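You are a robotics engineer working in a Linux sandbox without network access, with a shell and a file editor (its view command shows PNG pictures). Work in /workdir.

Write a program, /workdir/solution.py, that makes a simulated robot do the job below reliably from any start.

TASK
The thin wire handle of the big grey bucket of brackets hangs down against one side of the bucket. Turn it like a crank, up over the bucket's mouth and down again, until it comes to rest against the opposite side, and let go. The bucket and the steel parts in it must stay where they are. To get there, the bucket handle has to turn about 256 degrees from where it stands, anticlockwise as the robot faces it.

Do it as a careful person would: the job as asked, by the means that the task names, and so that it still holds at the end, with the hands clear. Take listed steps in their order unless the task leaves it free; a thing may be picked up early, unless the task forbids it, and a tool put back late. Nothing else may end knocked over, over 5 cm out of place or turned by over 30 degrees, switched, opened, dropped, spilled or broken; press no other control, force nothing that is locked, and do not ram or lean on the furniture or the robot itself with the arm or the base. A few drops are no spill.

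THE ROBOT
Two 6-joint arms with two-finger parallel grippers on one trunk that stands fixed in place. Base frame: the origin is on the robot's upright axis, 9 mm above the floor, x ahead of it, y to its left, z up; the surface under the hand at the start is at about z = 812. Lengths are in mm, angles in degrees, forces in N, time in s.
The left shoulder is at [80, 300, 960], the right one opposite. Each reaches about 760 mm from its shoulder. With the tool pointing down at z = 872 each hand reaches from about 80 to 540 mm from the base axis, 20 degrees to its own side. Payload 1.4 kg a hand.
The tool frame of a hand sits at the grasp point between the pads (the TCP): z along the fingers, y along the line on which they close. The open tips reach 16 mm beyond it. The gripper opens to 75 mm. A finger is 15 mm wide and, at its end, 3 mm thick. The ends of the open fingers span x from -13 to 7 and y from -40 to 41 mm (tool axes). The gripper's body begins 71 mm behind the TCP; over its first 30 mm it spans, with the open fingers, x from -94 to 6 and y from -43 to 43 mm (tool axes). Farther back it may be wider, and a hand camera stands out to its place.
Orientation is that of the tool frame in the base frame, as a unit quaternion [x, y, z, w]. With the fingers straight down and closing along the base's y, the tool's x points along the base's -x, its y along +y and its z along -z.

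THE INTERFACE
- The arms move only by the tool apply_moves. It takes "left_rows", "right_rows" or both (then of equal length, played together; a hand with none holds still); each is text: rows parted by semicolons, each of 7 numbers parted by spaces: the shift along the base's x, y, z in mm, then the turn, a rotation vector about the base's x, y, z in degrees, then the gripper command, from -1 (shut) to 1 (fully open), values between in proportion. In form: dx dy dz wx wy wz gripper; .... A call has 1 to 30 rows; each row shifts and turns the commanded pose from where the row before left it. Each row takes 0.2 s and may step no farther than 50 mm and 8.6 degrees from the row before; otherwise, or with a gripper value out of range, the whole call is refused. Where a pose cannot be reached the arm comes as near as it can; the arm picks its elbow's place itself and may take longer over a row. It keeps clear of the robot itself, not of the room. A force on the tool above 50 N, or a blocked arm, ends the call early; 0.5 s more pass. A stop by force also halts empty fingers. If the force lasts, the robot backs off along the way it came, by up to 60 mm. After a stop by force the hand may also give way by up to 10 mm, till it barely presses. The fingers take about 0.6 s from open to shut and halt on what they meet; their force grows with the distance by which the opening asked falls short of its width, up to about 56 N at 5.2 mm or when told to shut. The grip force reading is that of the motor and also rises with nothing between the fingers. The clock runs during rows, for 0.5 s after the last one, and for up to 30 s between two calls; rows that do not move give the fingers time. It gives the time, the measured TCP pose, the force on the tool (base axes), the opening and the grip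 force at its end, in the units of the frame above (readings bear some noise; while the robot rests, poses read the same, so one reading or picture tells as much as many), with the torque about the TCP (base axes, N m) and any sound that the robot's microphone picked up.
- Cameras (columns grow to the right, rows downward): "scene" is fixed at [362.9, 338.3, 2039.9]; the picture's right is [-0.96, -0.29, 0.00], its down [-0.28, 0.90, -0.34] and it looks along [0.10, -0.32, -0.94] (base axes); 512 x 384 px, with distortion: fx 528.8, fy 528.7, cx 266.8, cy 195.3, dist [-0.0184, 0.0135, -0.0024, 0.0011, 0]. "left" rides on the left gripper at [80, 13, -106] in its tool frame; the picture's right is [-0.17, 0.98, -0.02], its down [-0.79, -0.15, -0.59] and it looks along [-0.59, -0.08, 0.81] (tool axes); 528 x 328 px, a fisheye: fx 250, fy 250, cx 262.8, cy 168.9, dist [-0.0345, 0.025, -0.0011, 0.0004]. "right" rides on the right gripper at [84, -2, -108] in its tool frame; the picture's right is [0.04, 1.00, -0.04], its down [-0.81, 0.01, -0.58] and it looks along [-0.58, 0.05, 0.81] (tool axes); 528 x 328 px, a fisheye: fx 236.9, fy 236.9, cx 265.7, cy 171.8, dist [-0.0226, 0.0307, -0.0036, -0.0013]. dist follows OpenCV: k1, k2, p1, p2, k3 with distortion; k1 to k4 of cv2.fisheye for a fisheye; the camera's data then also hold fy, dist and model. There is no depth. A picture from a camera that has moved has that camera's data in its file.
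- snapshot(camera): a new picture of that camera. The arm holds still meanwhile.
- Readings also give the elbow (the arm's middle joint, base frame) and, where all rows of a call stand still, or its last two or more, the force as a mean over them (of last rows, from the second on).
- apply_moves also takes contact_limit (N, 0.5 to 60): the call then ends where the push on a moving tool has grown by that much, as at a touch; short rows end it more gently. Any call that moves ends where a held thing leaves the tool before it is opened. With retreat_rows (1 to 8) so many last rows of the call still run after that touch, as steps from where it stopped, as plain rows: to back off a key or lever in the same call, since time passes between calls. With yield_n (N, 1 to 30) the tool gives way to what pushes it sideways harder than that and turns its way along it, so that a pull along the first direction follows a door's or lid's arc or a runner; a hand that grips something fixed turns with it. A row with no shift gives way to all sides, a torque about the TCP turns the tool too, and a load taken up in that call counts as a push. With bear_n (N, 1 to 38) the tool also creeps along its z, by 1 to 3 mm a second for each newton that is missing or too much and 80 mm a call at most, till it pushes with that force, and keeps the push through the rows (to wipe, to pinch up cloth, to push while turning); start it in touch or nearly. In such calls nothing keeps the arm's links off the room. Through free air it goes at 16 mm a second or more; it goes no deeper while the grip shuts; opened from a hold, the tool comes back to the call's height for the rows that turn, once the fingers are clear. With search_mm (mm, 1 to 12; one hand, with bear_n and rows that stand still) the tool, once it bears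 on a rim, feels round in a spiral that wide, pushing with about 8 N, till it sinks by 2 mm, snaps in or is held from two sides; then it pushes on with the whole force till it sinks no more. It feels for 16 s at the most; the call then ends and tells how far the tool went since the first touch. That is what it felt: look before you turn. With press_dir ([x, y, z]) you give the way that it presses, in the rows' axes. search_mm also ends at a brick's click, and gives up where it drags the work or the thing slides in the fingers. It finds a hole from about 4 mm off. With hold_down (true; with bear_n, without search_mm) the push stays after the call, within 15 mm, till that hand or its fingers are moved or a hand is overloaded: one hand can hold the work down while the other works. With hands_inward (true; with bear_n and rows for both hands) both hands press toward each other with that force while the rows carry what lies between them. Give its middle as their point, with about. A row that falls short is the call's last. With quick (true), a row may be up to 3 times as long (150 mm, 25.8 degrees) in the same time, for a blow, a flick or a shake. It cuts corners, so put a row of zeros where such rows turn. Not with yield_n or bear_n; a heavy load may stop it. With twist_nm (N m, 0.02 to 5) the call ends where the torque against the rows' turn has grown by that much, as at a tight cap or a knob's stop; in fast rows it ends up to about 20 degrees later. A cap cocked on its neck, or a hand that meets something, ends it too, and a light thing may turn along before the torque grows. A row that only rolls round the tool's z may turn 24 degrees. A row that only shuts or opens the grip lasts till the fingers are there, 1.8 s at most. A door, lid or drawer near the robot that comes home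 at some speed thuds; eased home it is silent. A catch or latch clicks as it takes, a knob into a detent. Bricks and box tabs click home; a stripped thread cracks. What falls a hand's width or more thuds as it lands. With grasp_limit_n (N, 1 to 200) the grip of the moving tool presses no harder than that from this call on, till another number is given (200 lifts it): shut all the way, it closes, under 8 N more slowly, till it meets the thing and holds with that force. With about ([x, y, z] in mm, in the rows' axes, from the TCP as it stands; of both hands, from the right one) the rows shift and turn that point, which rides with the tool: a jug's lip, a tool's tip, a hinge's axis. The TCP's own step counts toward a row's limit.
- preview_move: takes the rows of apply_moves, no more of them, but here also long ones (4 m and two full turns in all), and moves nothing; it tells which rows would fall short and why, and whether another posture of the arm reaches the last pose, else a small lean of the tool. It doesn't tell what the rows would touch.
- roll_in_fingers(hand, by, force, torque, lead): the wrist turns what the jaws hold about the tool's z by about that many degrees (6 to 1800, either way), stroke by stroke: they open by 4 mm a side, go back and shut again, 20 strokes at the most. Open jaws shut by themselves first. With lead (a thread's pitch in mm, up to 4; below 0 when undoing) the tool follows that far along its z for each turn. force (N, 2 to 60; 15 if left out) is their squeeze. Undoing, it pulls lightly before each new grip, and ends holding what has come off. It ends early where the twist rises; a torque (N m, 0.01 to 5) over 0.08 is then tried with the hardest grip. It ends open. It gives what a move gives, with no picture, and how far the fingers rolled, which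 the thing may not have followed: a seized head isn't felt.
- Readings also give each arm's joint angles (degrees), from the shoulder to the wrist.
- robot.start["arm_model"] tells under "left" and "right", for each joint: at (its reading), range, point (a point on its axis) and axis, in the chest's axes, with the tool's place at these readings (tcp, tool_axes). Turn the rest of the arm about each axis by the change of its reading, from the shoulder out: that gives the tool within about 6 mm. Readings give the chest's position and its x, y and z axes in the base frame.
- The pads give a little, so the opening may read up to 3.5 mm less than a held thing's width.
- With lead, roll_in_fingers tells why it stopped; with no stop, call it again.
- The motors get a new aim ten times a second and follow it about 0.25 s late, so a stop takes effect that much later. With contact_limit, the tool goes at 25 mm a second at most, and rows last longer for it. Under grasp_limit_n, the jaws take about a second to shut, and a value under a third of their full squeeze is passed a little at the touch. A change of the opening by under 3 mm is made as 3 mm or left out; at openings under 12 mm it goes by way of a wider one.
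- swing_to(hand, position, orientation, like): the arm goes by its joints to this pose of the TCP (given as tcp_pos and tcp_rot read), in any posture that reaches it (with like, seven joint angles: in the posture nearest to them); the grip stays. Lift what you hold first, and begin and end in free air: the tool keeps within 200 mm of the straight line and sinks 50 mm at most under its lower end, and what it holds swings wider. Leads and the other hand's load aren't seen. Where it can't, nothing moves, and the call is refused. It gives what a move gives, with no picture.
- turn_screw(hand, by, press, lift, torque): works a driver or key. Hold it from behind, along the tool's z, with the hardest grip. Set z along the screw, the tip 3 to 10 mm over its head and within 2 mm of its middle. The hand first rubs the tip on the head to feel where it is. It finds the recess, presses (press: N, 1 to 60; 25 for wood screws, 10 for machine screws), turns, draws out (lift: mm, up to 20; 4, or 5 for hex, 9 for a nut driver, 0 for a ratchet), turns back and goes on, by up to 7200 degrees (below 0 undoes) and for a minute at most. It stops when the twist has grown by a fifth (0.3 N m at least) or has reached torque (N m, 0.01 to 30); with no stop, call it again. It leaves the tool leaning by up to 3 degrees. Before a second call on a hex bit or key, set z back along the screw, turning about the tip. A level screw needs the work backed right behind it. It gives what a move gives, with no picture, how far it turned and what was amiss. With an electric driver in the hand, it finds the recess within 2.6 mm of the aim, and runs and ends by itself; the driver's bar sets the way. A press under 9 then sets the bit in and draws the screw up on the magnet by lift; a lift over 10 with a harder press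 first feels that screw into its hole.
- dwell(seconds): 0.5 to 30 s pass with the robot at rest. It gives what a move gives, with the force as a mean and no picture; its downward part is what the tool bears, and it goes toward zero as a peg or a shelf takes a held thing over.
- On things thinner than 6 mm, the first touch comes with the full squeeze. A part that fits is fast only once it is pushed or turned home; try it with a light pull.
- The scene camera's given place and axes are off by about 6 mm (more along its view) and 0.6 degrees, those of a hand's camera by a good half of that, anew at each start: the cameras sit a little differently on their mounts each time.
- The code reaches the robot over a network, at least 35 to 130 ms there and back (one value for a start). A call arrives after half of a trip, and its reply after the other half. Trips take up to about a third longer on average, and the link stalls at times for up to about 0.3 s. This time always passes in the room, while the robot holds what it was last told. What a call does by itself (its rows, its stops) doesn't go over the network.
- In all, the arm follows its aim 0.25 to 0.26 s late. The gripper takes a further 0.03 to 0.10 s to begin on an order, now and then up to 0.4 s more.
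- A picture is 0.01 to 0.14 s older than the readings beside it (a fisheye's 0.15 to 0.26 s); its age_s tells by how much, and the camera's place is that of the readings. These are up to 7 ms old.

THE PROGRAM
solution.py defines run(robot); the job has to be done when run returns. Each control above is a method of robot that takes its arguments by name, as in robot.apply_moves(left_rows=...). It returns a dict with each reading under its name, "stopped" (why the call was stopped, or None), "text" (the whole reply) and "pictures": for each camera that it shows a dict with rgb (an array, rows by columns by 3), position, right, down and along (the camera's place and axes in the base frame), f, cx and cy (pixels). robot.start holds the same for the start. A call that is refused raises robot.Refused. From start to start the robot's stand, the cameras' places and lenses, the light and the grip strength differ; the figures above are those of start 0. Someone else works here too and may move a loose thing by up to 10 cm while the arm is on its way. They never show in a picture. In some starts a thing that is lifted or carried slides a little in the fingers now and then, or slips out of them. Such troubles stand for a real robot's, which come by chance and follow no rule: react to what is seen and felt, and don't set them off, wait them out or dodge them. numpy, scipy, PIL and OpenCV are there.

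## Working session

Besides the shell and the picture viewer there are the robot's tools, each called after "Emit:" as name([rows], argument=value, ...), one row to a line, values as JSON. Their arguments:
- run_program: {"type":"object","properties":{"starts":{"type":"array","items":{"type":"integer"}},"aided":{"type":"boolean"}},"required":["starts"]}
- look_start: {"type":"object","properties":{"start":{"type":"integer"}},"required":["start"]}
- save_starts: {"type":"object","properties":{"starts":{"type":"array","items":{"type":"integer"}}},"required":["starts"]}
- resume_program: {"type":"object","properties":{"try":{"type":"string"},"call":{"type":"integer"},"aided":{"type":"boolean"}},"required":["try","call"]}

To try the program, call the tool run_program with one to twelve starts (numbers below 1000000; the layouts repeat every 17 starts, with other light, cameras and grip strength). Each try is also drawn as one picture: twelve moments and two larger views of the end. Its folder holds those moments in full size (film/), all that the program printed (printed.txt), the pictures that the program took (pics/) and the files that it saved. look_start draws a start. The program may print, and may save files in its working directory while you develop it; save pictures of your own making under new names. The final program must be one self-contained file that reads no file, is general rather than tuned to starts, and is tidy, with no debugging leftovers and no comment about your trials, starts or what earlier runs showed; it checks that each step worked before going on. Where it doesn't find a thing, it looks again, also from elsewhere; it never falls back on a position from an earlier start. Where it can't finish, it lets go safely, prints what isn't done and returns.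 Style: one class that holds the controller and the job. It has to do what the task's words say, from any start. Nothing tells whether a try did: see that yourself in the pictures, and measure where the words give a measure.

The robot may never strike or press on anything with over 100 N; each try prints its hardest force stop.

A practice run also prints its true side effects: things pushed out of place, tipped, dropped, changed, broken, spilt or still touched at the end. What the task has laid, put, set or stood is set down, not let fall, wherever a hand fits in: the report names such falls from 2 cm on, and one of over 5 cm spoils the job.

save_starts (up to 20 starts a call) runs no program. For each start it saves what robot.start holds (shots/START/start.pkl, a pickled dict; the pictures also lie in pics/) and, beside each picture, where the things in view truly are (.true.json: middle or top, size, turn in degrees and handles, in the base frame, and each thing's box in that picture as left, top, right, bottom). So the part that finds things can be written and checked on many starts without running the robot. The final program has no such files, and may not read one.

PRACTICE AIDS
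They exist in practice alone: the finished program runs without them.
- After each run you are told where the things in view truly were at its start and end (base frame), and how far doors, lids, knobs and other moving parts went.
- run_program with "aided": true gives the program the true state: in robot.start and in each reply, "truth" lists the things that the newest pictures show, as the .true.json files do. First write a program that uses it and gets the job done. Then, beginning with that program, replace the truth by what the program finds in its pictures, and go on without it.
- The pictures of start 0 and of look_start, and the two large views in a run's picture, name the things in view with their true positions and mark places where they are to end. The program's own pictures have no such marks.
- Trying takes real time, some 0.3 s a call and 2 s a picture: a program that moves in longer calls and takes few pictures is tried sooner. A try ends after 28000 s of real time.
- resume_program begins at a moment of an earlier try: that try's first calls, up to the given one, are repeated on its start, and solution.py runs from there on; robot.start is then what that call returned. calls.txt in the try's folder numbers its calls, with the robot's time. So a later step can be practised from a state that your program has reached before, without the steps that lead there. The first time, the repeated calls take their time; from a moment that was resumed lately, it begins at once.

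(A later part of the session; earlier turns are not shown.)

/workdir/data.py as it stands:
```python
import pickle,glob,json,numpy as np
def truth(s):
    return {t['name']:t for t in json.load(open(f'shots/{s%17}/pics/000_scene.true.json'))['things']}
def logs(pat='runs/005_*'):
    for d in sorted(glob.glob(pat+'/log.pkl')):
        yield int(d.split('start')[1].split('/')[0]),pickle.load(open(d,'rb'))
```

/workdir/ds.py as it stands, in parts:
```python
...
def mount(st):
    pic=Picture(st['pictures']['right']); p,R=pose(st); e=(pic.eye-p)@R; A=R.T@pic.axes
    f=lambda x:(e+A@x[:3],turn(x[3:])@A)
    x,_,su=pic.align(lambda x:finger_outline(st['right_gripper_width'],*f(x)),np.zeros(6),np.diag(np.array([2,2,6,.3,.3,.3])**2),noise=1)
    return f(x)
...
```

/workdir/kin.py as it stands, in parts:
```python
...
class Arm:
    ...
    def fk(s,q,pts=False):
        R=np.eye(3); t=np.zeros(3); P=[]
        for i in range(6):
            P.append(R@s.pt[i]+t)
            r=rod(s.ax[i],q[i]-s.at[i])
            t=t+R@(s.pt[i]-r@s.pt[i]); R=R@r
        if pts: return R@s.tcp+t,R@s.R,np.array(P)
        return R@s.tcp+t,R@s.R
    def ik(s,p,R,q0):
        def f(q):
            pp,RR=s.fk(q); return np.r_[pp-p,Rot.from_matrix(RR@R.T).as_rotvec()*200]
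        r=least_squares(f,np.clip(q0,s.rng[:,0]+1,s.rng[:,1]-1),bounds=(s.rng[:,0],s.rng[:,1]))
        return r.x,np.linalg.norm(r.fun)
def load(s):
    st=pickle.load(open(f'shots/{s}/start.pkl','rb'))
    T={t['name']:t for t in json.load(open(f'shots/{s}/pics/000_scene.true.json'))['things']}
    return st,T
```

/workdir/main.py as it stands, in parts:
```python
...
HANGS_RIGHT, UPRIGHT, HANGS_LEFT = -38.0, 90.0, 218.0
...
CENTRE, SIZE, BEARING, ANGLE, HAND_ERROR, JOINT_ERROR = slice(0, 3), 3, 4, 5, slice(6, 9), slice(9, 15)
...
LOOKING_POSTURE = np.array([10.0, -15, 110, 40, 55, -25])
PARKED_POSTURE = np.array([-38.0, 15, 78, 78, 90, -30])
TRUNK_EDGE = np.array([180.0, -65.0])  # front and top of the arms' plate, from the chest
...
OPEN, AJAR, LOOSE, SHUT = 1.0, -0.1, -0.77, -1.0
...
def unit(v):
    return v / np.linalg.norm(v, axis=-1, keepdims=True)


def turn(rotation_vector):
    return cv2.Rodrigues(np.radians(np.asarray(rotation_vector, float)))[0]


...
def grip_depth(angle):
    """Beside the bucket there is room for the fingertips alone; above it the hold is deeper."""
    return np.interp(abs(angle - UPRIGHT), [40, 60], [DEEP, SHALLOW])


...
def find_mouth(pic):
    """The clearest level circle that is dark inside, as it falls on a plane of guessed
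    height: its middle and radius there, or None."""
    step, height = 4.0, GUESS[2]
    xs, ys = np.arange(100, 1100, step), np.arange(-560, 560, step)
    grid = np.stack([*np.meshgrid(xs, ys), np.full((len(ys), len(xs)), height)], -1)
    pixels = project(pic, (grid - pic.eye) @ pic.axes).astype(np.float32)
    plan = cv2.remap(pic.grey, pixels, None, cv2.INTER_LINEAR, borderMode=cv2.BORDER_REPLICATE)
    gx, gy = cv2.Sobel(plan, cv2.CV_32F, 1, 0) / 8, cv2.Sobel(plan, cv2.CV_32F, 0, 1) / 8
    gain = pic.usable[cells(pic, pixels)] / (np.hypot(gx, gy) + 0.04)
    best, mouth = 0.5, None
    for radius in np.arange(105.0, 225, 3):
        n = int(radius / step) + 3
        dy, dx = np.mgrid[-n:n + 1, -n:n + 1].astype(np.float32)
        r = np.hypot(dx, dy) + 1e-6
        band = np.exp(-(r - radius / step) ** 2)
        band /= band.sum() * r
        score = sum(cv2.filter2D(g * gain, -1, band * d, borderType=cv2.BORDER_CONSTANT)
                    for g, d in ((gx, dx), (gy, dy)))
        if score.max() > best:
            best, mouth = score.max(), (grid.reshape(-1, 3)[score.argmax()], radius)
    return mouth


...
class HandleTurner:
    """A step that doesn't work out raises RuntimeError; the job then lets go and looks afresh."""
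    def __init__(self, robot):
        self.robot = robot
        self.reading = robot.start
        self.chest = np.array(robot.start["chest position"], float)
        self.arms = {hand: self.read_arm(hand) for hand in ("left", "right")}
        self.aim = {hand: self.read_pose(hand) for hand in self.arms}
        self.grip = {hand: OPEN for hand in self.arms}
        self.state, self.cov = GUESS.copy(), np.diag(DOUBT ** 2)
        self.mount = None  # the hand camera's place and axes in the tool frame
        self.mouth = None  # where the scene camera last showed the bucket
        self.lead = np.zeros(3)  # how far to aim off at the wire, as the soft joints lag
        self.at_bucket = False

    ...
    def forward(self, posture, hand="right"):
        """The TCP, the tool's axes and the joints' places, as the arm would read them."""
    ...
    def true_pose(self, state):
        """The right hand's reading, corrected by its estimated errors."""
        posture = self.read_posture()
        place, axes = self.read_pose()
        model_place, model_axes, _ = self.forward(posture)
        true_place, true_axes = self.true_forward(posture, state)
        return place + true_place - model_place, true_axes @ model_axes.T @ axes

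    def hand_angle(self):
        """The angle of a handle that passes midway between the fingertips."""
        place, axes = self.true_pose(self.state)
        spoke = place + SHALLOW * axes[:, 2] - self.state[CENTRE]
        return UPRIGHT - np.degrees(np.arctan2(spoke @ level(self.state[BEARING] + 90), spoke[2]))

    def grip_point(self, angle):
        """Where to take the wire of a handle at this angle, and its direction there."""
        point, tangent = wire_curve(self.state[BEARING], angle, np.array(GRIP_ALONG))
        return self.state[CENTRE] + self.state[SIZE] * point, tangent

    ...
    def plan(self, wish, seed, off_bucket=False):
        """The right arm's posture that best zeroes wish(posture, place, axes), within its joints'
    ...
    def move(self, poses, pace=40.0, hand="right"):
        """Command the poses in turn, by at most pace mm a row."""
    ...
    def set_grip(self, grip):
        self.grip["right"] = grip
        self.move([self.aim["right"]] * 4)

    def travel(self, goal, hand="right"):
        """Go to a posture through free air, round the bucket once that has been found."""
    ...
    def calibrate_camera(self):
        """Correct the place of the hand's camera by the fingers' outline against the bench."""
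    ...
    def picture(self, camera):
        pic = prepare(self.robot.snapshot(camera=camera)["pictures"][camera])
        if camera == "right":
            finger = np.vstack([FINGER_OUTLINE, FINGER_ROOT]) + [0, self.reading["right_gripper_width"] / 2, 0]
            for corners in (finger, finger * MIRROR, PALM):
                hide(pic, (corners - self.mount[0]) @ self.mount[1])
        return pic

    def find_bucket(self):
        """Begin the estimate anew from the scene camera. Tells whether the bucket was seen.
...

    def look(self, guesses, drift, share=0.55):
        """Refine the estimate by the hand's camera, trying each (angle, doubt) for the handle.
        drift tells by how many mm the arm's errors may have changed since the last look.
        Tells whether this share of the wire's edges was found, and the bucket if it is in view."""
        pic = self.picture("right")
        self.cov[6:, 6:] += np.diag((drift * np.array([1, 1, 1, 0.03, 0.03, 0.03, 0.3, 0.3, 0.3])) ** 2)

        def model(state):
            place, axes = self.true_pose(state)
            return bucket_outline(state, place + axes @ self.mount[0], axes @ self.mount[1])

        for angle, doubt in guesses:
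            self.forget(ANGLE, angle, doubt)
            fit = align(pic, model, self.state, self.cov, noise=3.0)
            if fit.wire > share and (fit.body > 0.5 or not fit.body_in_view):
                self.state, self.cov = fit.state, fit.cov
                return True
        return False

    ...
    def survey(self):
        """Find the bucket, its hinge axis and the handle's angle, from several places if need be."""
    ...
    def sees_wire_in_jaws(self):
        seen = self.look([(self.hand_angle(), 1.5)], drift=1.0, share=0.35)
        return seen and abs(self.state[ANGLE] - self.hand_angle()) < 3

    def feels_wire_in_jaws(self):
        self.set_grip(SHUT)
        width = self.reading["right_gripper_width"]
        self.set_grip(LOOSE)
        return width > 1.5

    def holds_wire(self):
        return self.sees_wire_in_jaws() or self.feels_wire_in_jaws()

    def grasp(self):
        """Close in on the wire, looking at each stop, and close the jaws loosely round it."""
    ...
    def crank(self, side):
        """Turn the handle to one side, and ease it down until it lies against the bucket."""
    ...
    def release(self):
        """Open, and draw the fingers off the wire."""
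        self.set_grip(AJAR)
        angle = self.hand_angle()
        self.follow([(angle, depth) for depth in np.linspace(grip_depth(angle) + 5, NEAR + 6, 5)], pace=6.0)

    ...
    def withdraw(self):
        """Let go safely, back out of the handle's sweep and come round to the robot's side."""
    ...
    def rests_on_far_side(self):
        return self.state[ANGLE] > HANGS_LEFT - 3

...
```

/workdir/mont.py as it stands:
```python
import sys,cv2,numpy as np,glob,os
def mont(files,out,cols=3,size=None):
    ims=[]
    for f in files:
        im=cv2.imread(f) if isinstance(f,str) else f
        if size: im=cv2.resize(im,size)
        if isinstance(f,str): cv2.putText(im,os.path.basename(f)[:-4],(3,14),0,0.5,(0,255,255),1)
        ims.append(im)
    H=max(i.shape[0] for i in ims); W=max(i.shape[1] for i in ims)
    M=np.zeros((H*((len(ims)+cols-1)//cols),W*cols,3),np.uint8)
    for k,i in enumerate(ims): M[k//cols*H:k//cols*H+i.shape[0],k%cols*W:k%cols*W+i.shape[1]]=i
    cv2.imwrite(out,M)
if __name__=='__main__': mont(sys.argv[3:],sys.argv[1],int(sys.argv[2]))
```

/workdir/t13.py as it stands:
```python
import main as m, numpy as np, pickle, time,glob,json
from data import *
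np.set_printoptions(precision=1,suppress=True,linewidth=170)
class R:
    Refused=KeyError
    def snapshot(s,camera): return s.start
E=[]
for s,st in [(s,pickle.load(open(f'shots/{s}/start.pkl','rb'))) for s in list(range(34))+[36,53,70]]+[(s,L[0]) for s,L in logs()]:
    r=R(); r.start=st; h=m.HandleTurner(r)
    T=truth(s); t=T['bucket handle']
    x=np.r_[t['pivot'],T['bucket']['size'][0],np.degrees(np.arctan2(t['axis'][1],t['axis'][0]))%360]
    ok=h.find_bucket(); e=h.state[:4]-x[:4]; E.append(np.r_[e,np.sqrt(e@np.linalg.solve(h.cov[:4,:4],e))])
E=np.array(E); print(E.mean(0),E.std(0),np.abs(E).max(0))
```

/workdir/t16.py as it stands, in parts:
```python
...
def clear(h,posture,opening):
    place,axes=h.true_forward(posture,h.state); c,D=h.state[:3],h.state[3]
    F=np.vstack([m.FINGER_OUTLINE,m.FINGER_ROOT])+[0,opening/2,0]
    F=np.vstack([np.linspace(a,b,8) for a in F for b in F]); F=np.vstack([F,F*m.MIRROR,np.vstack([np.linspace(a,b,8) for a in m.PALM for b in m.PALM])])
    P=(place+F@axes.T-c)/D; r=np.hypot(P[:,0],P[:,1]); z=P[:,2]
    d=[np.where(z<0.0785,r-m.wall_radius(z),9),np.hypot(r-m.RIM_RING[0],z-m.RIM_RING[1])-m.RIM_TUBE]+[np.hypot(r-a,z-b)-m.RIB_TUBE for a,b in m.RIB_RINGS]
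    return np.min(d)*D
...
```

View /workdir/m.png

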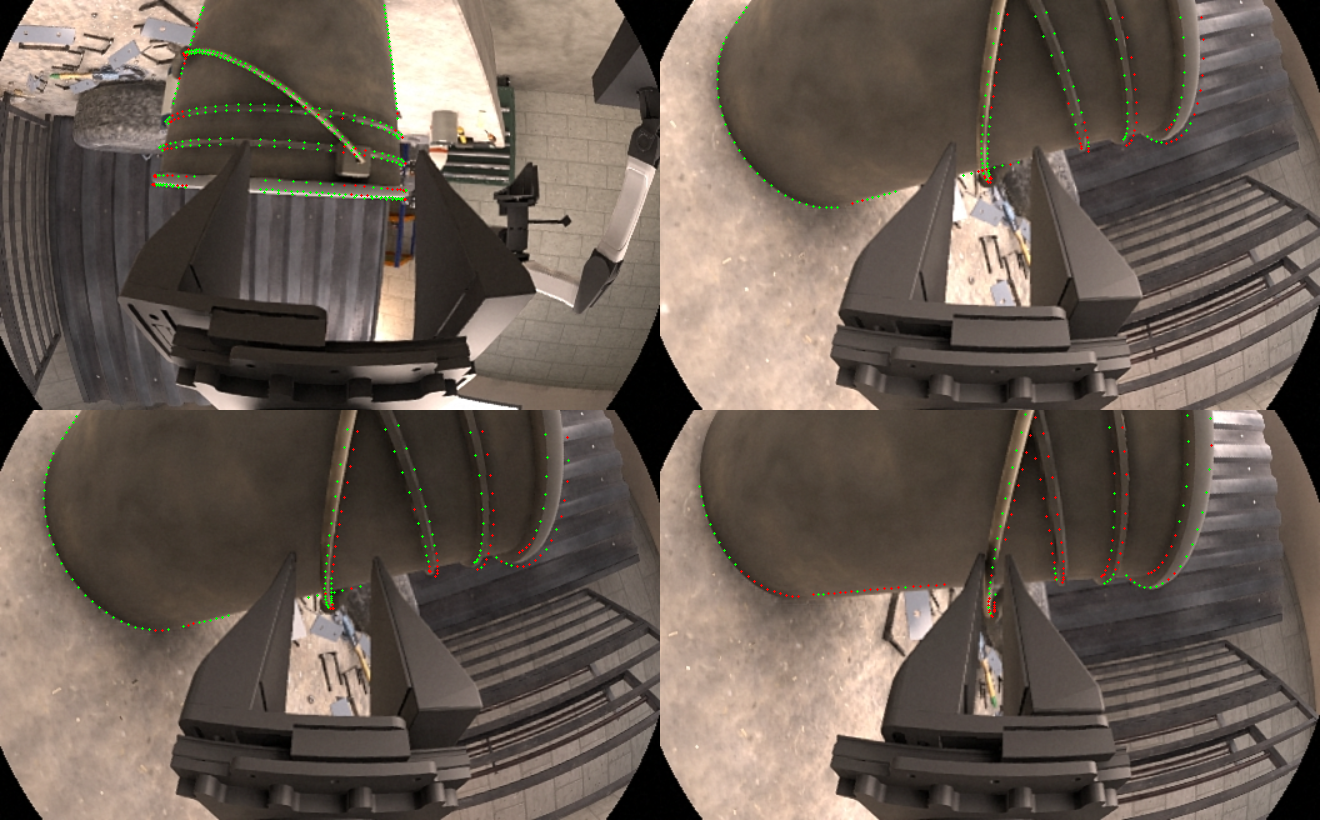

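```bash
cd /workdir && sed -i 's/drift, share=0.55)/drift, share=0.6)/; s/(fit.body > 0.5 or not fit.body_in_view)/(fit.body > min(share, 0.5) or not fit.body_in_view)/; s/share=0.35/share=0.4/' main.py && sed -n '/- moving/,$p' main.py
```

```text
    # ------------------------------------------------------------ moving

    def move(self, poses, pace=40.0, hand="right"):
        """Command the poses in turn, by at most pace mm a row."""
        rows = []
        place, axes = self.aim[hand]
        for next_place, next_axes in poses:
            shift, twist = next_place - place, Rotation.from_matrix(next_axes @ axes.T).as_rotvec(degrees=True)
            n = int(max(np.linalg.norm(shift) / pace, np.linalg.norm(twist) / 8)) + 1
            rows += [" ".join(f"{value:.3f}" for value in (*shift / n, *twist / n, self.grip[hand]))] * n
            place, axes = next_place, next_axes
        for first in range(0, len(rows), 30):
            try:
                self.reading = self.robot.apply_moves(**{f"{hand}_rows": "; ".join(rows[first:first + 30])})
                trouble = self.reading["stopped"] or ("out of reach" in self.reading["text"] and "out of reach")
            except self.robot.Refused as refusal:
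                trouble = f"refused: {refusal}"
            if trouble:
                self.aim[hand] = self.read_pose(hand)
                raise RuntimeError(f"the {hand} arm stopped short ({trouble})")
        self.aim[hand] = place, axes

    def set_grip(self, grip):
        self.grip["right"] = grip
        self.move([self.aim["right"]] * 4)

    def travel(self, goal, hand="right"):
        """Go to a posture through free air, round the bucket once that has been found."""
        start = self.read_posture(hand)
        postures = np.linspace(start, goal, int(np.abs(goal - start).max() / 7) + 2)[1:]
        if hand == "right" and self.mouth is not None:
            detour = np.zeros(6)
            for i, straight in enumerate(postures.copy()):
                postures[i] = self.plan(lambda posture, *_: posture - straight, straight + detour, off_bucket=True)
                detour = postures[i] - straight
        self.move([self.forward(posture, hand)[:2] for posture in postures], hand=hand)

    def follow(self, stations, pace):
        """Go through (angle, depth) stations, each planned on from the one before."""
        posture, poses = self.read_posture(), []
        for angle, depth in stations:
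            posture = self.crank_posture(angle, depth, posture)
            place, axes, _ = self.forward(posture)
            poses.append((place + self.lead, axes))
        self.move(poses, pace)

    def aim_off(self, angle, depth):
        """Make up for most of the hand's distance from a station. Gives that distance in tool axes."""
        place, axes = self.true_pose(self.state)
        miss = self.grip_point(angle)[0] - depth * axes[:, 2] - place
        self.lead = np.clip(self.lead + 0.6 * miss, -15, 15)
        return miss @ axes

    def creep_to(self, angle, depth):
        """Bring the jaws slowly and exactly to a station."""
        for slack in np.linspace(1, 2, 8):
            self.follow([(angle, depth)], pace=6.0)
            if np.all(np.abs(self.aim_off(angle, depth)) < slack * np.array([4.0, 3.0, 1.5])):
                return
        raise RuntimeError("the jaws don't get to the wire")

    def raise_hands(self):
        """Lift both hands off the bench, away from the middle, and park the left one."""
        for hand, outward in (("left", 1), ("right", -1)):
            _, axes = self.aim[hand]
            self.move([(self.arms[hand].tcp + [-50, 30 * outward, 120], axes)], hand=hand)
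        self.travel(PARKED_POSTURE, "left")

    # ------------------------------------------------------------ seeing

    def calibrate_camera(self):
        """Correct the place of the hand's camera by the fingers' outline against the bench."""
        data, best = self.robot.start["pictures"]["right"], -1.0
        for tries_left in (2, 1, 0):
            pic, (place, axes) = prepare(data), self.read_pose()
            given = (pic.eye - place) @ axes, axes.T @ pic.axes
            fit = align(pic, lambda error: finger_outline(self.reading["right_gripper_width"], *nudged(*given, error)),
                        np.zeros(6), np.diag(HAND_CAMERA_DOUBT ** 2), noise=1.0)
            if fit.body > best:
                best, self.mount = fit.body, nudged(*given, fit.state) if fit.body > 0.5 else given
            if best > 0.75 or not tries_left:
                return
            self.move([(self.aim["right"][0] + [0, -40, 30], self.aim["right"][1])] * 2)
            data = self.robot.snapshot(camera="right")["pictures"]["right"]

    def picture(self, camera):
        pic = prepare(self.robot.snapshot(camera=camera)["pictures"][camera])
        if camera == "right":
            finger = np.vstack([FINGER_OUTLINE, FINGER_ROOT]) + [0, self.reading["right_gripper_width"] / 2, 0]
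            for corners in (finger, finger * MIRROR, PALM):
                hide(pic, (corners - self.mount[0]) @ self.mount[1])
        return pic

    def find_bucket(self):
        """Begin the estimate anew from the scene camera. Tells whether the bucket was seen.
        One picture leaves the bucket free to slide along a ray as it grows; the first guess on
        that ray has it in its usual proportion to the bench's height."""
        pic = self.picture("scene")
        mouth = find_mouth(pic)
        if mouth is None:
            return False
        self.mouth, radius = mouth
        ray = (self.mouth - pic.eye) * MOUTH_RADIUS / radius - RIM_RING[1] * UP
        size = pic.eye[2] / (GUESS[CENTRE][2] / GUESS[SIZE] - ray[2])
        self.state = np.r_[pic.eye + size * ray, size, self.state[BEARING], GUESS[ANGLE:]]
        self.cov = np.diag(DOUBT ** 2)
        self.cov[:4, :4] += RAY_DOUBT ** 2 * np.outer([*ray, 1], [*ray, 1])
        return True

    def forget(self, index, value, doubt):
        """Replace one entry of the estimate by a guess that is independent of the others."""
        self.state[index] = value
        self.cov[index, :] = self.cov[:, index] = 0
        self.cov[index, index] = doubt ** 2

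    def look(self, guesses, drift, share=0.6):
        """Refine the estimate by the hand's camera, trying each (angle, doubt) for the handle.
        drift tells by how many mm the arm's errors may have changed since the last look.
        Tells whether this share of the wire's edges was found, and the bucket if it is in view."""
        pic = self.picture("right")
        self.cov[6:, 6:] += np.diag((drift * np.array([1, 1, 1, 0.03, 0.03, 0.03, 0.3, 0.3, 0.3])) ** 2)

        def model(state):
            place, axes = self.true_pose(state)
            return bucket_outline(state, place + axes @ self.mount[0], axes @ self.mount[1])

        for angle, doubt in guesses:
            self.forget(ANGLE, angle, doubt)
            fit = align(pic, model, self.state, self.cov, noise=3.0)
            if fit.wire > share and (fit.body > min(share, 0.5) or not fit.body_in_view):
                self.state, self.cov = fit.state, fit.cov
                return True
        return False

    def bucket_shift(self):
        """About how far the scene camera shows the bucket from where it was last found; 0 if hidden."""
        mouth = find_mouth(self.picture("scene"))
        return 0.0 if mouth is None else np.linalg.norm(mouth[0] - self.mouth)

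    # ------------------------------------------------------------ the job

    def survey(self):
        """Find the bucket, its hinge axis and the handle's angle, from several places if need be."""
        if not self.find_bucket():
            self.travel(PARKED_POSTURE)
            if not self.find_bucket():
                raise RuntimeError("the scene camera doesn't show the bucket")
        self.grip["right"] = OPEN
        hanging = [(HANGS_RIGHT, 0.5), (HANGS_LEFT, 0.5)]
        raised = [(angle, 15.0) for angle in (UPRIGHT, UPRIGHT - 45, UPRIGHT + 45, UPRIGHT - 90, UPRIGHT + 90)]
        for aside, distance, guesses in ((22, 1.3, hanging), (10, 1.2, hanging + raised), (36, 1.35, hanging + raised)):
            self.travel(self.viewing_posture(aside, distance))
            if self.look(guesses, drift=2.0):
                return
        raise RuntimeError("the hand's camera doesn't show the handle")

    def sees_wire_in_jaws(self):
        seen = self.look([(self.hand_angle(), 1.5)], drift=1.0, share=0.4)
        return seen and abs(self.state[ANGLE] - self.hand_angle()) < 3

    def feels_wire_in_jaws(self):
        self.set_grip(SHUT)
        width = self.reading["right_gripper_width"]
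        self.set_grip(LOOSE)
        return width > 1.5

    def holds_wire(self):
        return self.sees_wire_in_jaws() or self.feels_wire_in_jaws()

    def grasp(self):
        """Close in on the wire, looking at each stop, and close the jaws loosely round it."""
        hanging = self.state[ANGLE] < HANGS_RIGHT + 3

        def look_at_wire(drift, share):
            if not self.look([(HANGS_RIGHT, 0.5) if hanging else (self.state[ANGLE], 3.0)] * 2, drift, share):
                raise RuntimeError("the wire isn't where it was seen before")

        self.grip["right"], self.lead = AJAR, np.zeros(3)
        self.travel(self.crank_posture(self.state[ANGLE], HOVER))
        self.at_bucket = True
        if self.bucket_shift() > 15:
            raise RuntimeError("the bucket has moved")
        look_at_wire(drift=2.0, share=0.5)
        for depth in (NEAR, SHALLOW + 4):
            self.creep_to(self.state[ANGLE] + 1, depth)
            look_at_wire(drift=1.0, share=0.4)
        self.creep_to(self.state[ANGLE] + 1, grip_depth(self.state[ANGLE]))
        self.set_grip(LOOSE)

    def lead_wire(self, start, end, pace):
        """Lead the wire along a part of its arc, and make sure that it has come along."""
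        angles = np.linspace(start, end, int(abs(end - start) / 4) + 2)[1:]
        self.follow(zip(angles, grip_depth(angles)), pace)
        if not self.holds_wire():
            self.set_grip(AJAR)
            raise RuntimeError("the wire isn't between the jaws")
        self.aim_off(self.hand_angle(), grip_depth(end))

    def crank(self, side):
        """Turn the handle to one side, and ease it down until it lies against the bucket."""
        start = self.hand_angle()
        stops = np.linspace(start, side, int(abs(side - start) / 16) + 2)
        for here, there in zip(stops, stops[1:]):
            self.lead_wire(here, there, pace=5.0 if there == side else 12.0)
        step = np.sign(side - UPRIGHT) * 1.5
        for angle in side + step * np.arange(5):
            if (side - self.state[ANGLE]) / step < 1:
                return
            self.lead_wire(angle, angle + step, pace=3.0)
        raise RuntimeError("the handle stops short of the bucket's side")

    def release(self):
        """Open, and draw the fingers off the wire."""
        self.set_grip(AJAR)
        angle = self.hand_angle()
        self.follow([(angle, depth) for depth in np.linspace(grip_depth(angle) + 5, NEAR + 6, 5)], pace=6.0)

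    def lay_handle_down(self):
        if self.holds_wire():
            self.crank(HANGS_LEFT if self.hand_angle() > UPRIGHT else HANGS_RIGHT)

    def withdraw(self):
        """Let go safely, back out of the handle's sweep and come round to the robot's side."""
        if not self.at_bucket:
            return
        if self.grip["right"] < AJAR:
            self.tried(self.lay_handle_down)
            self.release()
        angle = float(np.clip(self.hand_angle(), HANGS_RIGHT, HANGS_LEFT))
        if angle > UPRIGHT + 20:
            angles = np.arange(angle, UPRIGHT, -8)
            stations = zip(angles, np.minimum(NEAR + 10 + 0.7 * (angle - angles), HOVER + 15))
        else:
            stations = [(angle, NEAR), (angle, HOVER)]
        self.follow(stations, pace=30.0)
        self.at_bucket = False
        self.travel(self.viewing_posture())
        shift = self.bucket_shift()
        if shift > 15:
            print(f"The bucket stands about {shift:.0f} mm from where it was found.")

    def rests_on_far_side(self):
        return self.state[ANGLE] > HANGS_LEFT - 3

    def attempt(self):
        """One go at the job. Tells whether the free handle was seen resting on the far side."""
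        self.withdraw()
        self.survey()
        if self.rests_on_far_side():
            return True
        self.grasp()
        self.crank(HANGS_LEFT)
        self.release()
        return self.look([(HANGS_LEFT, 3.0)], drift=2.0) and self.rests_on_far_side()

    def clear_away(self):
        self.withdraw()
        self.travel(PARKED_POSTURE)
        return True

    @staticmethod
    def tried(step):
        """The step's result, or False if it didn't work out."""
        try:
            return step()
        except RuntimeError as trouble:
            print(f"Setback: {trouble}.")
            return False

    def run(self):
        self.tried(self.calibrate_camera)
        self.tried(self.raise_hands)
        done = any(self.tried(self.attempt) for _ in range(ATTEMPTS))
        clear = any(self.tried(self.clear_away) for _ in range(3))
        if done:
            print(f"The handle rests against the far side, {self.state[ANGLE] - HANGS_RIGHT:.0f} degrees round.")
        else:
            print("Not done: the handle wasn't seen resting against the far side.")
        if not clear:
            print("Not done: the right hand couldn't be moved clear.")


def run(robot):
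    HandleTurner(robot).run()
```

```bash
cd /workdir && export OMP_NUM_THREADS=1 OPENBLAS_NUM_THREADS=1 && python - <<'E'
s=open('main.py').read()
def rep(a,b):
    global s
    assert s.count(a)==1,(s.count(a),a)
    s=s.replace(a,b)
rep('np.arange(100, 1100, step), np.arange(-560, 560, step)','np.arange(220, 1000, step), np.arange(-440, 440, step)')
rep('''    def find_bucket(self):
        """Begin the estimate anew from the scene camera. Tells whether the bucket was seen.''','''    def find_bucket(self, camera):
        """Begin the estimate anew from a view into the bucket's mouth. Tells whether it was seen.''')
rep('''        pic = self.picture("scene")
        mouth = find_mouth(pic)''','''        pic = self.picture(camera)
        mouth = find_mouth(pic)''')
rep('''        if not self.find_bucket():
            self.travel(PARKED_POSTURE)
            if not self.find_bucket():
                raise RuntimeError("the scene camera doesn't show the bucket")
''','''        if not self.find_bucket("scene"):
            self.travel(PARKED_POSTURE)
            if not self.find_bucket("scene"):
                self.travel(OVERVIEW_POSTURE)
                if not self.find_bucket("right"):
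                    raise RuntimeError("no camera shows the bucket")
''')
rep('''    def holds_wire(self):
        return self.sees_wire_in_jaws() or self.feels_wire_in_jaws()
''','''    def check_hold(self):
        if not (self.sees_wire_in_jaws() or self.feels_wire_in_jaws()):
            self.set_grip(AJAR)
            raise RuntimeError("the wire isn't between the jaws")
''')
rep('''        if not self.holds_wire():
            self.set_grip(AJAR)
            raise RuntimeError("the wire isn't between the jaws")
''','''        self.check_hold()
''')
rep('''grip_depth(self.state[ANGLE]))
        self.set_grip(LOOSE)
''','''grip_depth(self.state[ANGLE]))
        self.set_grip(LOOSE)
        self.check_hold()
''')
rep('''        if self.holds_wire():
            self.crank(HANGS_LEFT if''','''        self.check_hold()
        self.crank(HANGS_LEFT if''')
rep('''        if self.rests_on_far_side():
            return True
        self.grasp()
        self.crank(HANGS_LEFT)
        self.release()
        return self.look([(HANGS_LEFT, 3.0)], drift=2.0) and self.rests_on_far_side()
''','''        if not self.rests_on_far_side():
            self.grasp()
            self.crank(HANGS_LEFT)
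            self.release()
            self.withdraw()
            self.survey()
        return self.rests_on_far_side()
''')
rep("PARKED_POSTURE = ","OVERVIEW_POSTURE = np.array([0.0, 0, 0, 0, 0, 0])\nPARKED_POSTURE = ")
rep("# where the scene camera last showed the bucket","# where the bucket's mouth was last found")
open('main.py','w').write(s)
E
cat > t17.py <<'E'
import main as m, numpy as np, pickle
from data import *
np.set_printoptions(precision=0,suppress=True,linewidth=190)
class R: pass
r=R(); r.start=pickle.load(open('shots/0/start.pkl','rb')); h=m.HandleTurner(r); h.calibrate_camera()
print(h.arms['right'].low,h.arms['right'].high)
for eye in ([300,-150,1500],[350,-130,1450],[300,-150,1420],[250,-180,1500]):
  eye=np.array(eye,float); spot=np.array([750,80,1020.])
  def wish(_,place,axes):
    cam=place+axes@h.mount[0]; return np.r_[cam-eye,600*(axes@h.mount[1][:,2]-m.unit(spot-cam)),100*axes[2,1]]
  q=h.plan(wish,np.array([30,0,50,60,90,0.])); p,ax,J=h.forward(q); print(q,p,p+ax@h.mount[0],np.round(ax@h.mount[1][:,2]*100),np.round(m.unit(spot-eye)*100))
E
python t17.py; sed -i 's/h.find_bucket()/h.find_bucket("scene")/' t13.py; python t13.py
```

```text
[ -88.  -70.   12.  -84.   14. -116.] [113. 100. 165.  84. 166. 116.]
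[  57.   22.   14.   82.  145. -116.] [ 377. -100. 1393.] [ 290. -149. 1480.] [ 66.  32. -67.] [ 65.  33. -69.]
[  52.   28.   14.   76.  140. -116.] [ 433.  -77. 1360.] [ 347. -125. 1449.] [ 64.  32. -70.] [ 64.  34. -69.]
[  56.    2.   62.   50.  145. -116.] [ 391.  -93. 1344.] [ 299. -143. 1426.] [ 69.  34. -64.] [ 70.  36. -62.]
[  63.   13.   21.   84.  149. -116.] [ 335. -124. 1415.] [ 245. -174. 1499.] [ 68.  33. -66.] [ 68.  35. -65.]
[ 2.  -2.  -4.5  0.5  1. ] [7.2 8.6 6.5 1.8 0.5] [18.4 21.2 20.4  5.5  2.6]
```

```bash
cd /workdir && export OMP_NUM_THREADS=1 OPENBLAS_NUM_THREADS=1 && sed -i 's/np.array(\[30,0,50,60,90,0.\])/np.array([20,0,40,80,90,0.])/; s/,100\*axes\[2,1\]\]/,100*axes[2,1],_[5]]/; s/(\[300,-150,1500\].*):/([300,-150,1400],[350,-130,1400],[400,-130,1380],[350,-130,1450]):/' t17.py && python t17.py
```

```text
[ -88.  -70.   12.  -84.   14. -116.] [113. 100. 165.  84. 166. 116.]
[ 5. 17. 37. 84. 37. 80.] [ 389. -110. 1300.] [ 297. -158. 1382.] [ 72.  38. -58.] [ 71.  36. -60.]
[ 7. 28. 23. 84. 38. 88.] [ 431.  -93. 1293.] [ 343. -140. 1380.] [ 69.  38. -62.] [ 68.  36. -64.]
[ 47.  36.  14.  78. 138. -88.] [ 475.  -79. 1280.] [ 385. -136. 1360.] [ 67.  39. -63.] [ 64.  39. -66.]
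[  7.  27.  18.  84.  38. 103.] [ 423.  -96. 1330.] [ 340. -143. 1423.] [ 66.  36. -66.] [ 64.  34. -69.]
```

```bash
cd /workdir && sed -i 's/OVERVIEW_POSTURE = np.array(\[0.0, 0, 0, 0, 0, 0\])/OVERVIEW_POSTURE = np.array([7.0, 26, 20, 83, 38, 100])/' main.py && cat > exp5.py <<'E'

_fm=find_mouth
def find_mouth(pic):
    if not pic.fisheye: return None
    o=_fm(pic); print('mouth',o); return o
_pic=HandleTurner.picture; _SH=[]
def _picture(h,camera):
    a=_pic(h,camera)
    if camera=='right':
        b=_pic(h,camera); p=cv2.goodFeaturesToTrack(a.grey,80,0.05,8,mask=a.usable)
        u=lambda g:np.clip(np.exp(g)-15,0,255).astype(np.uint8)
        q,_,_=cv2.calcOpticalFlowPyrLK(u(a.grey),u(b.grey),p,None); _SH.append(round(float(np.median(np.linalg.norm(q-p,axis=-1))),1))
    return a
HandleTurner.picture=_picture
ATTEMPTS=1
_run2=run
def run(robot):
    _run2(robot); print(_SH)
E
cat main.py debug.py exp5.py > solution.py
```

```text
(no output)
```

Emit:
run_program(starts=[238,227,215], aided=true)

```text
start 238: the program ran to its end; ended at 94 s after 89 calls; force stops 0; side effects: none; picture: runs/015_start238/film.png
truly, at the start (base frame, mm): bucket handle middle [627.0, -43.0, 994.0], turned to -38.0 degrees (shut -38.0, open 218.0); scaly bracket middle [537.0, -486.0, 827.0], turned -76.0 degrees; wide bolt strap middle [521.0, 112.0, 1012.0], turned 15.0 degrees; rusty bracket middle [524.0, 102.0, 998.0], turned 15.0 degrees; wire brush middle [437.0, -528.0, 832.0], turned -81.0 degrees; bare bracket middle [508.0, 50.0, 870.0], turned -72.0 degrees; bare bracket middle [554.0, 71.0, 870.0], turned -75.0 degrees; rusty bracket middle [525.0, 59.0, 952.0], turned 107.0 degrees; bucket middle [567.0, 74.0, 971.0], turned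 47.0 degrees; bare bracket middle [573.0, 74.0, 952.0], turned 106.0 degrees; rusty bracket middle [603.0, 85.0, 870.0], turned -74.0 degrees; wide bolt strap middle [569.0, 81.0, 1001.0], turned 107.0 degrees; bare bracket middle [621.0, 92.0, 952.0], turned 108.0 degrees; rust-spotted bracket middle [651.0, -475.0, 827.0], turned -55.0 degrees; narrow bolt strap middle [498.0, 54.0, 1027.0], turned 16.0 degrees; rusty bracket middle [576.0, 35.0, 829.0], turned -164.0 degrees
truly, at the end (base frame, mm): bucket handle middle [507.0, 191.0, 994.0], turned to 218.0 degrees (shut -38.0, open 218.0); wire brush middle [437.0, -528.0, 832.0], turned -81.0 degrees; scaly bracket middle [537.0, -486.0, 827.0], turned -76.0 degrees; rust-spotted bracket middle [651.0, -475.0, 827.0], turned -55.0 degrees; spanner middle [451.0, -838.0, 816.0], turned -93.0 degrees; sanding block middle [625.0, -742.0, 828.0], turned -23.0 degrees
truly, parts that move: bucket handle turns from -38 (shut) to 218 (open) degrees: -38 at the start, -38 to 218 on the way, 218 at the end
mouth (array([ 660.,  164., 1020.]), np.float64(222.0))
mouth (array([ 656.,  164., 1020.]), np.float64(222.0))
The handle rests against the far side, 256 degrees round.
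[1.0, 0.5, 0.6, 0.4, 0.1, 0.4, 0.2, 0.1, 0.2, 0.1, 0.2, 0.7, 0.7, 0.3, 0.5, 0.6, 0.1, 0.8, 0.2, 0.5, 0.1, 0.3, 1.0, 0.1]

start 227: the program ran to its end; ended at 17 s after 10 calls; force stops 0; side effects: none; picture: runs/015_start227/film.png
truly, at the start (base frame, mm): bucket handle middle [702.0, -187.0, 889.0], turned to -38.0 degrees (shut -38.0, open 218.0); narrow bolt strap middle [597.0, -91.0, 918.0], turned 11.0 degrees; wide bolt strap middle [666.0, -137.0, 889.0], turned -14.0 degrees; rusty bracket middle [620.0, -89.0, 852.0], turned 101.0 degrees; bare bracket middle [605.0, -96.0, 780.0], turned -78.0 degrees; narrow bolt strap middle [658.0, -141.0, 881.0], turned 169.0 degrees; bare bracket middle [652.0, -111.0, 892.0], turned 6.0 degrees; bare bracket middle [668.0, -131.0, 816.0], turned 9.0 degrees; rusty bracket middle [623.0, -52.0, 892.0], turned 9.0 degrees; bucket middle [659.0, -80.0, 869.0], turned 42.0 degrees; wide bolt strap middle [622.0, -43.0, 904.0], turned 10.0 degrees; bare bracket middle [664.0, -80.0, 852.0], turned 101.0 degrees; bare bracket middle [647.0, -81.0, 780.0], turned -80.0 degrees; wide bolt strap middle [661.0, -74.0, 894.0], turned 101.0 degrees; wire brush middle [496.0, -589.0, 749.0], turned -101.0 degrees; scaly bracket middle [592.0, -581.0, 742.0], turned -79.0 degrees
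truly, at the end (base frame, mm): bucket handle middle [702.0, -187.0, 889.0], turned to -38.0 degrees (shut -38.0, open 218.0); wire brush middle [496.0, -589.0, 749.0], turned -101.0 degrees; scaly bracket middle [592.0, -581.0, 742.0], turned -79.0 degrees
truly, parts that move: bucket handle turns from -38 (shut) to 218 (open) degrees: -38 at the start, -38 to -38 on the way, -38 at the end
mouth None
Setback: no camera shows the bucket.
Not done: the handle wasn't seen resting against the far side.
[2.4]

start 215: the program ran to its end; ended at 109 s after 97 calls; force stops 0; side effects: none; picture: runs/015_start215/film.png
truly, at the start (base frame, mm): bucket handle middle [574.0, -139.0, 969.0], turned to -38.0 degrees (shut -38.0, open 218.0); wide bolt strap middle [533.0, -86.0, 970.0], turned -11.0 degrees; narrow bolt strap middle [525.0, -90.0, 961.0], turned 172.0 degrees; rusty bracket middle [481.0, -34.0, 928.0], turned 103.0 degrees; narrow bolt strap middle [455.0, -37.0, 1001.0], turned 12.0 degrees; scaly bracket middle [459.0, -562.0, 807.0], turned -96.0 degrees; bare bracket middle [516.0, -57.0, 972.0], turned 8.0 degrees; wide bolt strap middle [481.0, 17.0, 986.0], turned 11.0 degrees; bucket middle [523.0, -23.0, 946.0], turned 43.0 degrees; bare bracket middle [529.0, -22.0, 928.0], turned 102.0 degrees; rusty bracket middle [484.0, 7.0, 972.0], turned 11.0 degrees; wide bolt strap middle [526.0, -15.0, 975.0], turned 103.0 degrees; rust-spotted bracket middle [573.0, -570.0, 807.0], turned -99.0 degrees; bare bracket middle [576.0, -8.0, 928.0], turned 104.0 degrees; wire brush middle [363.0, -615.0, 814.0], turned -75.0 degrees; wide bolt strap middle [768.0, -104.0, 798.0], turned -114.0 degrees
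truly, at the end (base frame, mm): bucket handle middle [473.0, 94.0, 969.0], turned to 218.0 degrees (shut -38.0, open 218.0); wire brush middle [363.0, -615.0, 814.0], turned -75.0 degrees; scaly bracket middle [459.0, -562.0, 807.0], turned -96.0 degrees; rust-spotted bracket middle [573.0, -570.0, 807.0], turned -99.0 degrees; spanner middle [353.0, -896.0, 796.0], turned -98.0 degrees
truly, parts that move: bucket handle turns from -38 (shut) to 218 (open) degrees: -38 at the start, -38 to 218 on the way, 218 at the end
mouth (array([ 528.,   16., 1020.]), np.float64(183.0))
look False ['0.79 0.36'] [ 524.5  -21.1 
pinch test True
look False ['0.70 0.36'] [ 524.5  -21.1 
pinch test True
mouth (array([ 528.,   20., 1020.]), np.float64(183.0))
The handle rests against the far side, 256 degrees round.
[0.7, 0.5, 0.3, 0.1, 0.5, 1.8, 0.2, 0.6, 0.2, 0.5, 0.5, 0.3, 0.4, 0.2, 0.2, 0.2, 0.1, 0.2, 1.2, 0.9, 0.2, 0.4, 0.2, 0.3, 0.3]
```

```bash
cd /workdir && python mont.py m.png 2 $(for s in 227 238; do ls runs/015_start$s/pics/*right.png | sed -n 2p; done)
```

```text
(no output)
```

View /workdir/m.png

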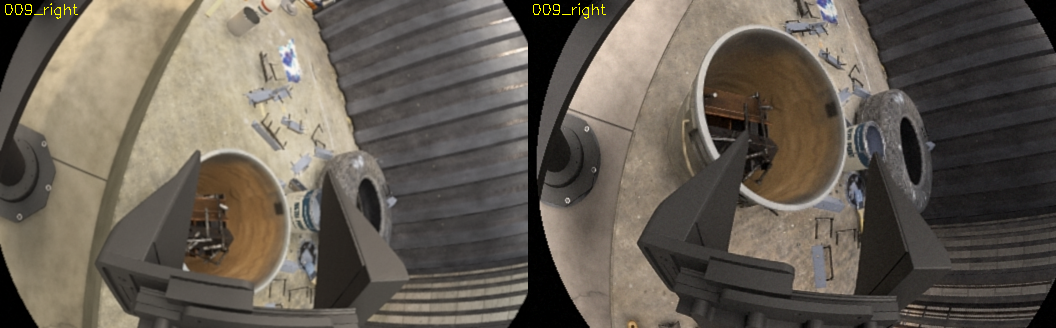

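```bash
cd /workdir && export OMP_NUM_THREADS=1 OPENBLAS_NUM_THREADS=1 && python - <<'E'
s=open('main.py').read()
def rep(a,b):
    global s
    assert s.count(a)==1,(s.count(a),a)
    s=s.replace(a,b)
rep('OVERVIEW_POSTURE = np.array([7.0, 26, 20, 83, 38, 100])','OVERVIEW_POSTURES = np.array([[2.0, 26, 20, 83, 38, 100], [-22, 26, 20, 83, 38, 100]])')
rep('np.arange(105.0, 225, 3)','np.arange(105.0, 235, 3)')
rep('''        if not self.find_bucket("scene"):
            self.travel(PARKED_POSTURE)
            if not self.find_bucket("scene"):
                self.travel(OVERVIEW_POSTURE)
                if not self.find_bucket("right"):
                    raise RuntimeError("no camera shows the bucket")
        self.grip["right"] = OPEN
''','''        self.grip["right"] = OPEN
        if not self.find_bucket("scene"):
            self.search_for_bucket()
''')
rep('''    def survey(self):''','''    def search_for_bucket(self):
        """Look again with the arm out of the scene camera's way, then from above with the hand's."""
        for posture, camera in zip([PARKED_POSTURE, *OVERVIEW_POSTURES], ["scene", "right", "right"]):
            self.travel(posture)
            if self.find_bucket(camera):
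                return
        raise RuntimeError("no camera shows the bucket")

    def survey(self):''')
rep('''"""Command the poses in turn, by at most pace mm a row."""''','''"""Command the poses in turn, by at most pace mm a row, and let the arm settle."""''')
rep('for next_place, next_axes in poses:','for next_place, next_axes in [*poses, poses[-1]]:')
rep('self.move([self.aim["right"]] * 4)','self.move([self.aim["right"]] * 3)')
rep('''self.aim["right"][1])] * 2)''','''self.aim["right"][1])])''')
open('main.py','w').write(s)
E
cat > t18.py <<'E'
# kinematic mock of the whole job over a wider range of layouts
import main as m, numpy as np, pickle, sys, io, contextlib
from kin import Arm
from scipy.spatial.transform import Rotation as Rot
from t16 import clear
np.set_printoptions(precision=0,suppress=True,linewidth=190)
st=pickle.load(open('shots/0/start.pkl','rb'))
class R:
    Refused=KeyError
    def __init__(s):
        s.start=st; s.rd=dict(st); s.arm={h:Arm(st,h) for h in('left','right')}; s.q={h:s.arm[h].at.copy() for h in s.arm}
        s.cmd={h:(np.array(st[h+'_tcp_pos']),Rot.from_quat(st[h+'_tcp_rot']).as_matrix()) for h in s.arm}; s.log=[]; s.err=0; s.jump=0
    def apply_moves(s,**k):
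        h='left' if 'left_rows' in k else 'right'; p,A=s.cmd[h]
        for row in k[h+'_rows'].split(';'):
            v=np.array(row.split(),float); p=p+v[:3]; A=m.turn(v[3:6])@A; q,e=s.arm[h].ik(p,A,s.q[h]); s.err=max(s.err,e); s.jump=max(s.jump,abs(q-s.q[h]).max()); s.q[h]=q
            if h=='right': s.log.append((q,v[6],s.h.at_bucket))
        s.cmd[h]=p,A; p,A=s.arm[h].fk(q); s.rd=dict(s.rd); s.rd.update({h+'_tcp_pos':p,h+'_tcp_rot':Rot.from_matrix(A).as_quat(),h+'_joint angles':np.insert(q,2,0),h+'_gripper_width':37.5*(1+v[6]),'stopped':None,'text':''})
        return s.rd
r=R(); h0=m.HandleTurner(r); h0.calibrate_camera()
rng=np.random.default_rng(int(sys.argv[1]))
for n in range(int(sys.argv[2])):
    D=rng.uniform(288,352); x=np.r_[rng.uniform(490,700),rng.uniform(-120,110),3.2*D+rng.uniform(-14,14),D,rng.uniform(196,216),-38,0,0,0,0,0,0,rng.uniform(-3,6),rng.uniform(-2,4),rng.uniform(-5,3)]
    r=R(); h=r.h=m.HandleTurner(r); h.mount=h0.mount; h.calibrate_camera=lambda:0; W=[-38.]; M=[]
    def fb(c): h.state=x.copy(); h.mouth=x[:3]; return True
    def look(g,drift,share=0):
        if h.grip['right']<-.5:
            W[0]=float(np.clip(h.hand_angle(),-38,218)); p,A=h.true_pose(h.state); g,t=h.grip_point(W[0]); M.append([np.linalg.norm(g-p-m.grip_depth(W[0])*A[:,2]),np.degrees(np.arcsin(abs(t@A[:,1])))])
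        h.state[5]=W[0]; return True
    h.find_bucket=fb; h.look=look; h.bucket_shift=lambda:0
    o=io.StringIO()
    with contextlib.redirect_stdout(o): h.run()
    C=[(clear(h,q,37.5*(1+g)),g,b) for q,g,b in r.log[5:]]
    tr=[]; fa=[]
    for q,g,b in r.log[5:]:
        J=h.forward(q)[2]; P=np.vstack([np.linspace(J[2],J[3],24),J[4:]]); be=(P-h.chest)[:,[0,2]]-m.TRUNK_EDGE; tr.append((np.linalg.norm(np.maximum(be,0),axis=1)+np.minimum(be.max(1),0)).min())
        fa.append(np.linalg.norm((P-x[:3])[:,:2],axis=1).min()-.5*D)
    print(x[:5],'ik%.0f jump%.0f'%(r.err,r.jump),'miss/skew',np.max(M,0),'held%.0f ajar%.0f travel%.0f trunk%.0f arm%.0f'%(min(c for c,g,b in C if g<-.5),min(c for c,g,b in C if g>-.5),min(c for c,g,b in C if not b),min(tr),min(fa)),'' if o.getvalue().startswith('The handle rests') else o.getvalue()[:80])
E
time python t18.py 0 30
```

```text
[ 547. -111. 1039.  329.  212.] ik0 jump22 miss/skew [2. 1.] held8 ajar10 travel37 trunk67 arm74 
[ 686.   68. 1019.  323.  213.] ik0 jump8 miss/skew [2. 1.] held8 ajar10 travel51 trunk111 arm55 
[ 604.  -51. 1096.  343.  197.] ik0 jump21 miss/skew [2. 1.] held9 ajar11 travel52 trunk110 arm50 
[ 571.  109. 1061.  327.  210.] ik0 jump16 miss/skew [2. 1.] held9 ajar10 travel48 trunk68 arm69 
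[642.   1. 944. 297. 206.] ik0 jump10 miss/skew [2. 1.] held7 ajar8 travel46 trunk57 arm83 
[ 558.   17. 1034.  325.  204.] ik0 jump26 miss/skew [2. 1.] held8 ajar10 travel48 trunk58 arm73 
[665.  61. 932. 293. 214.] ik0 jump8 miss/skew [2. 1.] held7 ajar8 travel47 trunk78 arm56 
[ 657.  -67. 1001.  317.  204.] ik0 jump9 miss/skew [2. 1.] held8 ajar10 travel50 trunk87 arm53 
[631. -74. 995. 307. 203.] ik0 jump10 miss/skew [2. 1.] held8 ajar9 travel48 trunk72 arm55 
[ 690.   -5. 1010.  316.  208.] ik0 jump9 miss/skew [2. 1.] held8 ajar9 travel50 trunk91 arm83 
[ 594.    2. 1085.  336.  204.] ik0 jump16 miss/skew [2. 1.] held9 ajar11 travel51 trunk97 arm69 
[643.  93. 958. 295. 196.] ik0 jump21 miss/skew [2. 1.] held6 ajar9 travel47 trunk56 arm81 
[694.  85. 961. 298. 206.] ik0 jump9 miss/skew [2. 1.] held7 ajar9 travel46 trunk97 arm61 
[603. -18. 988. 305. 197.] ik0 jump19 miss/skew [2. 1.] held8 ajar9 travel46 trunk57 arm75 
[ 493.   54. 1069.  334.  215.] ik0 jump20 miss/skew [2. 3.] held9 ajar5 travel52 trunk111 arm56 
[580. 102. 994. 310. 201.] ik71 jump89 miss/skew [2. 1.] held8 ajar9 travel48 trunk57 arm58 
[551.  15. 949. 296. 212.] ik0 jump21 miss/skew [2. 1.] held7 ajar4 travel47 trunk50 arm68 
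[ 622.  101. 1085.  340.  207.] ik0 jump18 miss/skew [2. 1.] held9 ajar11 travel52 trunk98 arm68 
[ 681. -110. 1014.  314.  204.] ik0 jump9 miss/skew [2. 1.] held8 ajar9 travel50 trunk90 arm72 
[627. -57. 943. 293. 215.] ik0 jump9 miss/skew [2. 1.] held7 ajar8 travel48 trunk55 arm64 
[ 580.   -8. 1013.  312.  212.] ik0 jump11 miss/skew [2. 1.] held8 ajar8 travel49 trunk57 arm57 
[ 597.  -41. 1116.  344.  202.] ik0 jump14 miss/skew [2. 1.] held9 ajar11 travel53 trunk124 arm53 
[ 691.   93. 1065.  331.  213.] ik1 jump13 miss/skew [2. 1.] held9 ajar10 travel51 trunk131 arm62 
[ 525.  -29. 1079.  334.  207.] ik0 jump26 miss/skew [2. 1.] held9 ajar10 travel52 trunk80 arm62 
[ 509.  106. 1031.  321.  196.] ik31 jump48 miss/skew [2. 1.] held7 ajar9 travel48 trunk55 arm75 
[529.  35. 979. 308. 208.] ik0 jump27 miss/skew [2. 1.] held8 ajar6 travel47 trunk49 arm74 
[ 646.  -79. 1021.  320.  197.] ik0 jump13 miss/skew [2. 1.] held8 ajar10 travel49 trunk82 arm69 
[ 589.   90. 1108.  344.  214.] ik0 jump11 miss/skew [2. 1.] held9 ajar11 travel53 trunk108 arm50 
[ 623.   -6. 1090.  344.  209.] ik0 jump11 miss/skew [2. 1.] held9 ajar11 travel53 trunk98 arm58 
[ 656.  -99. 1028.  320.  200.] ik0 jump11 miss/skew [2. 1.] held8 ajar10 travel50 trunk85 arm72 
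real	1m58.337s
user	1m56.514s
sys	0m0.199s
```

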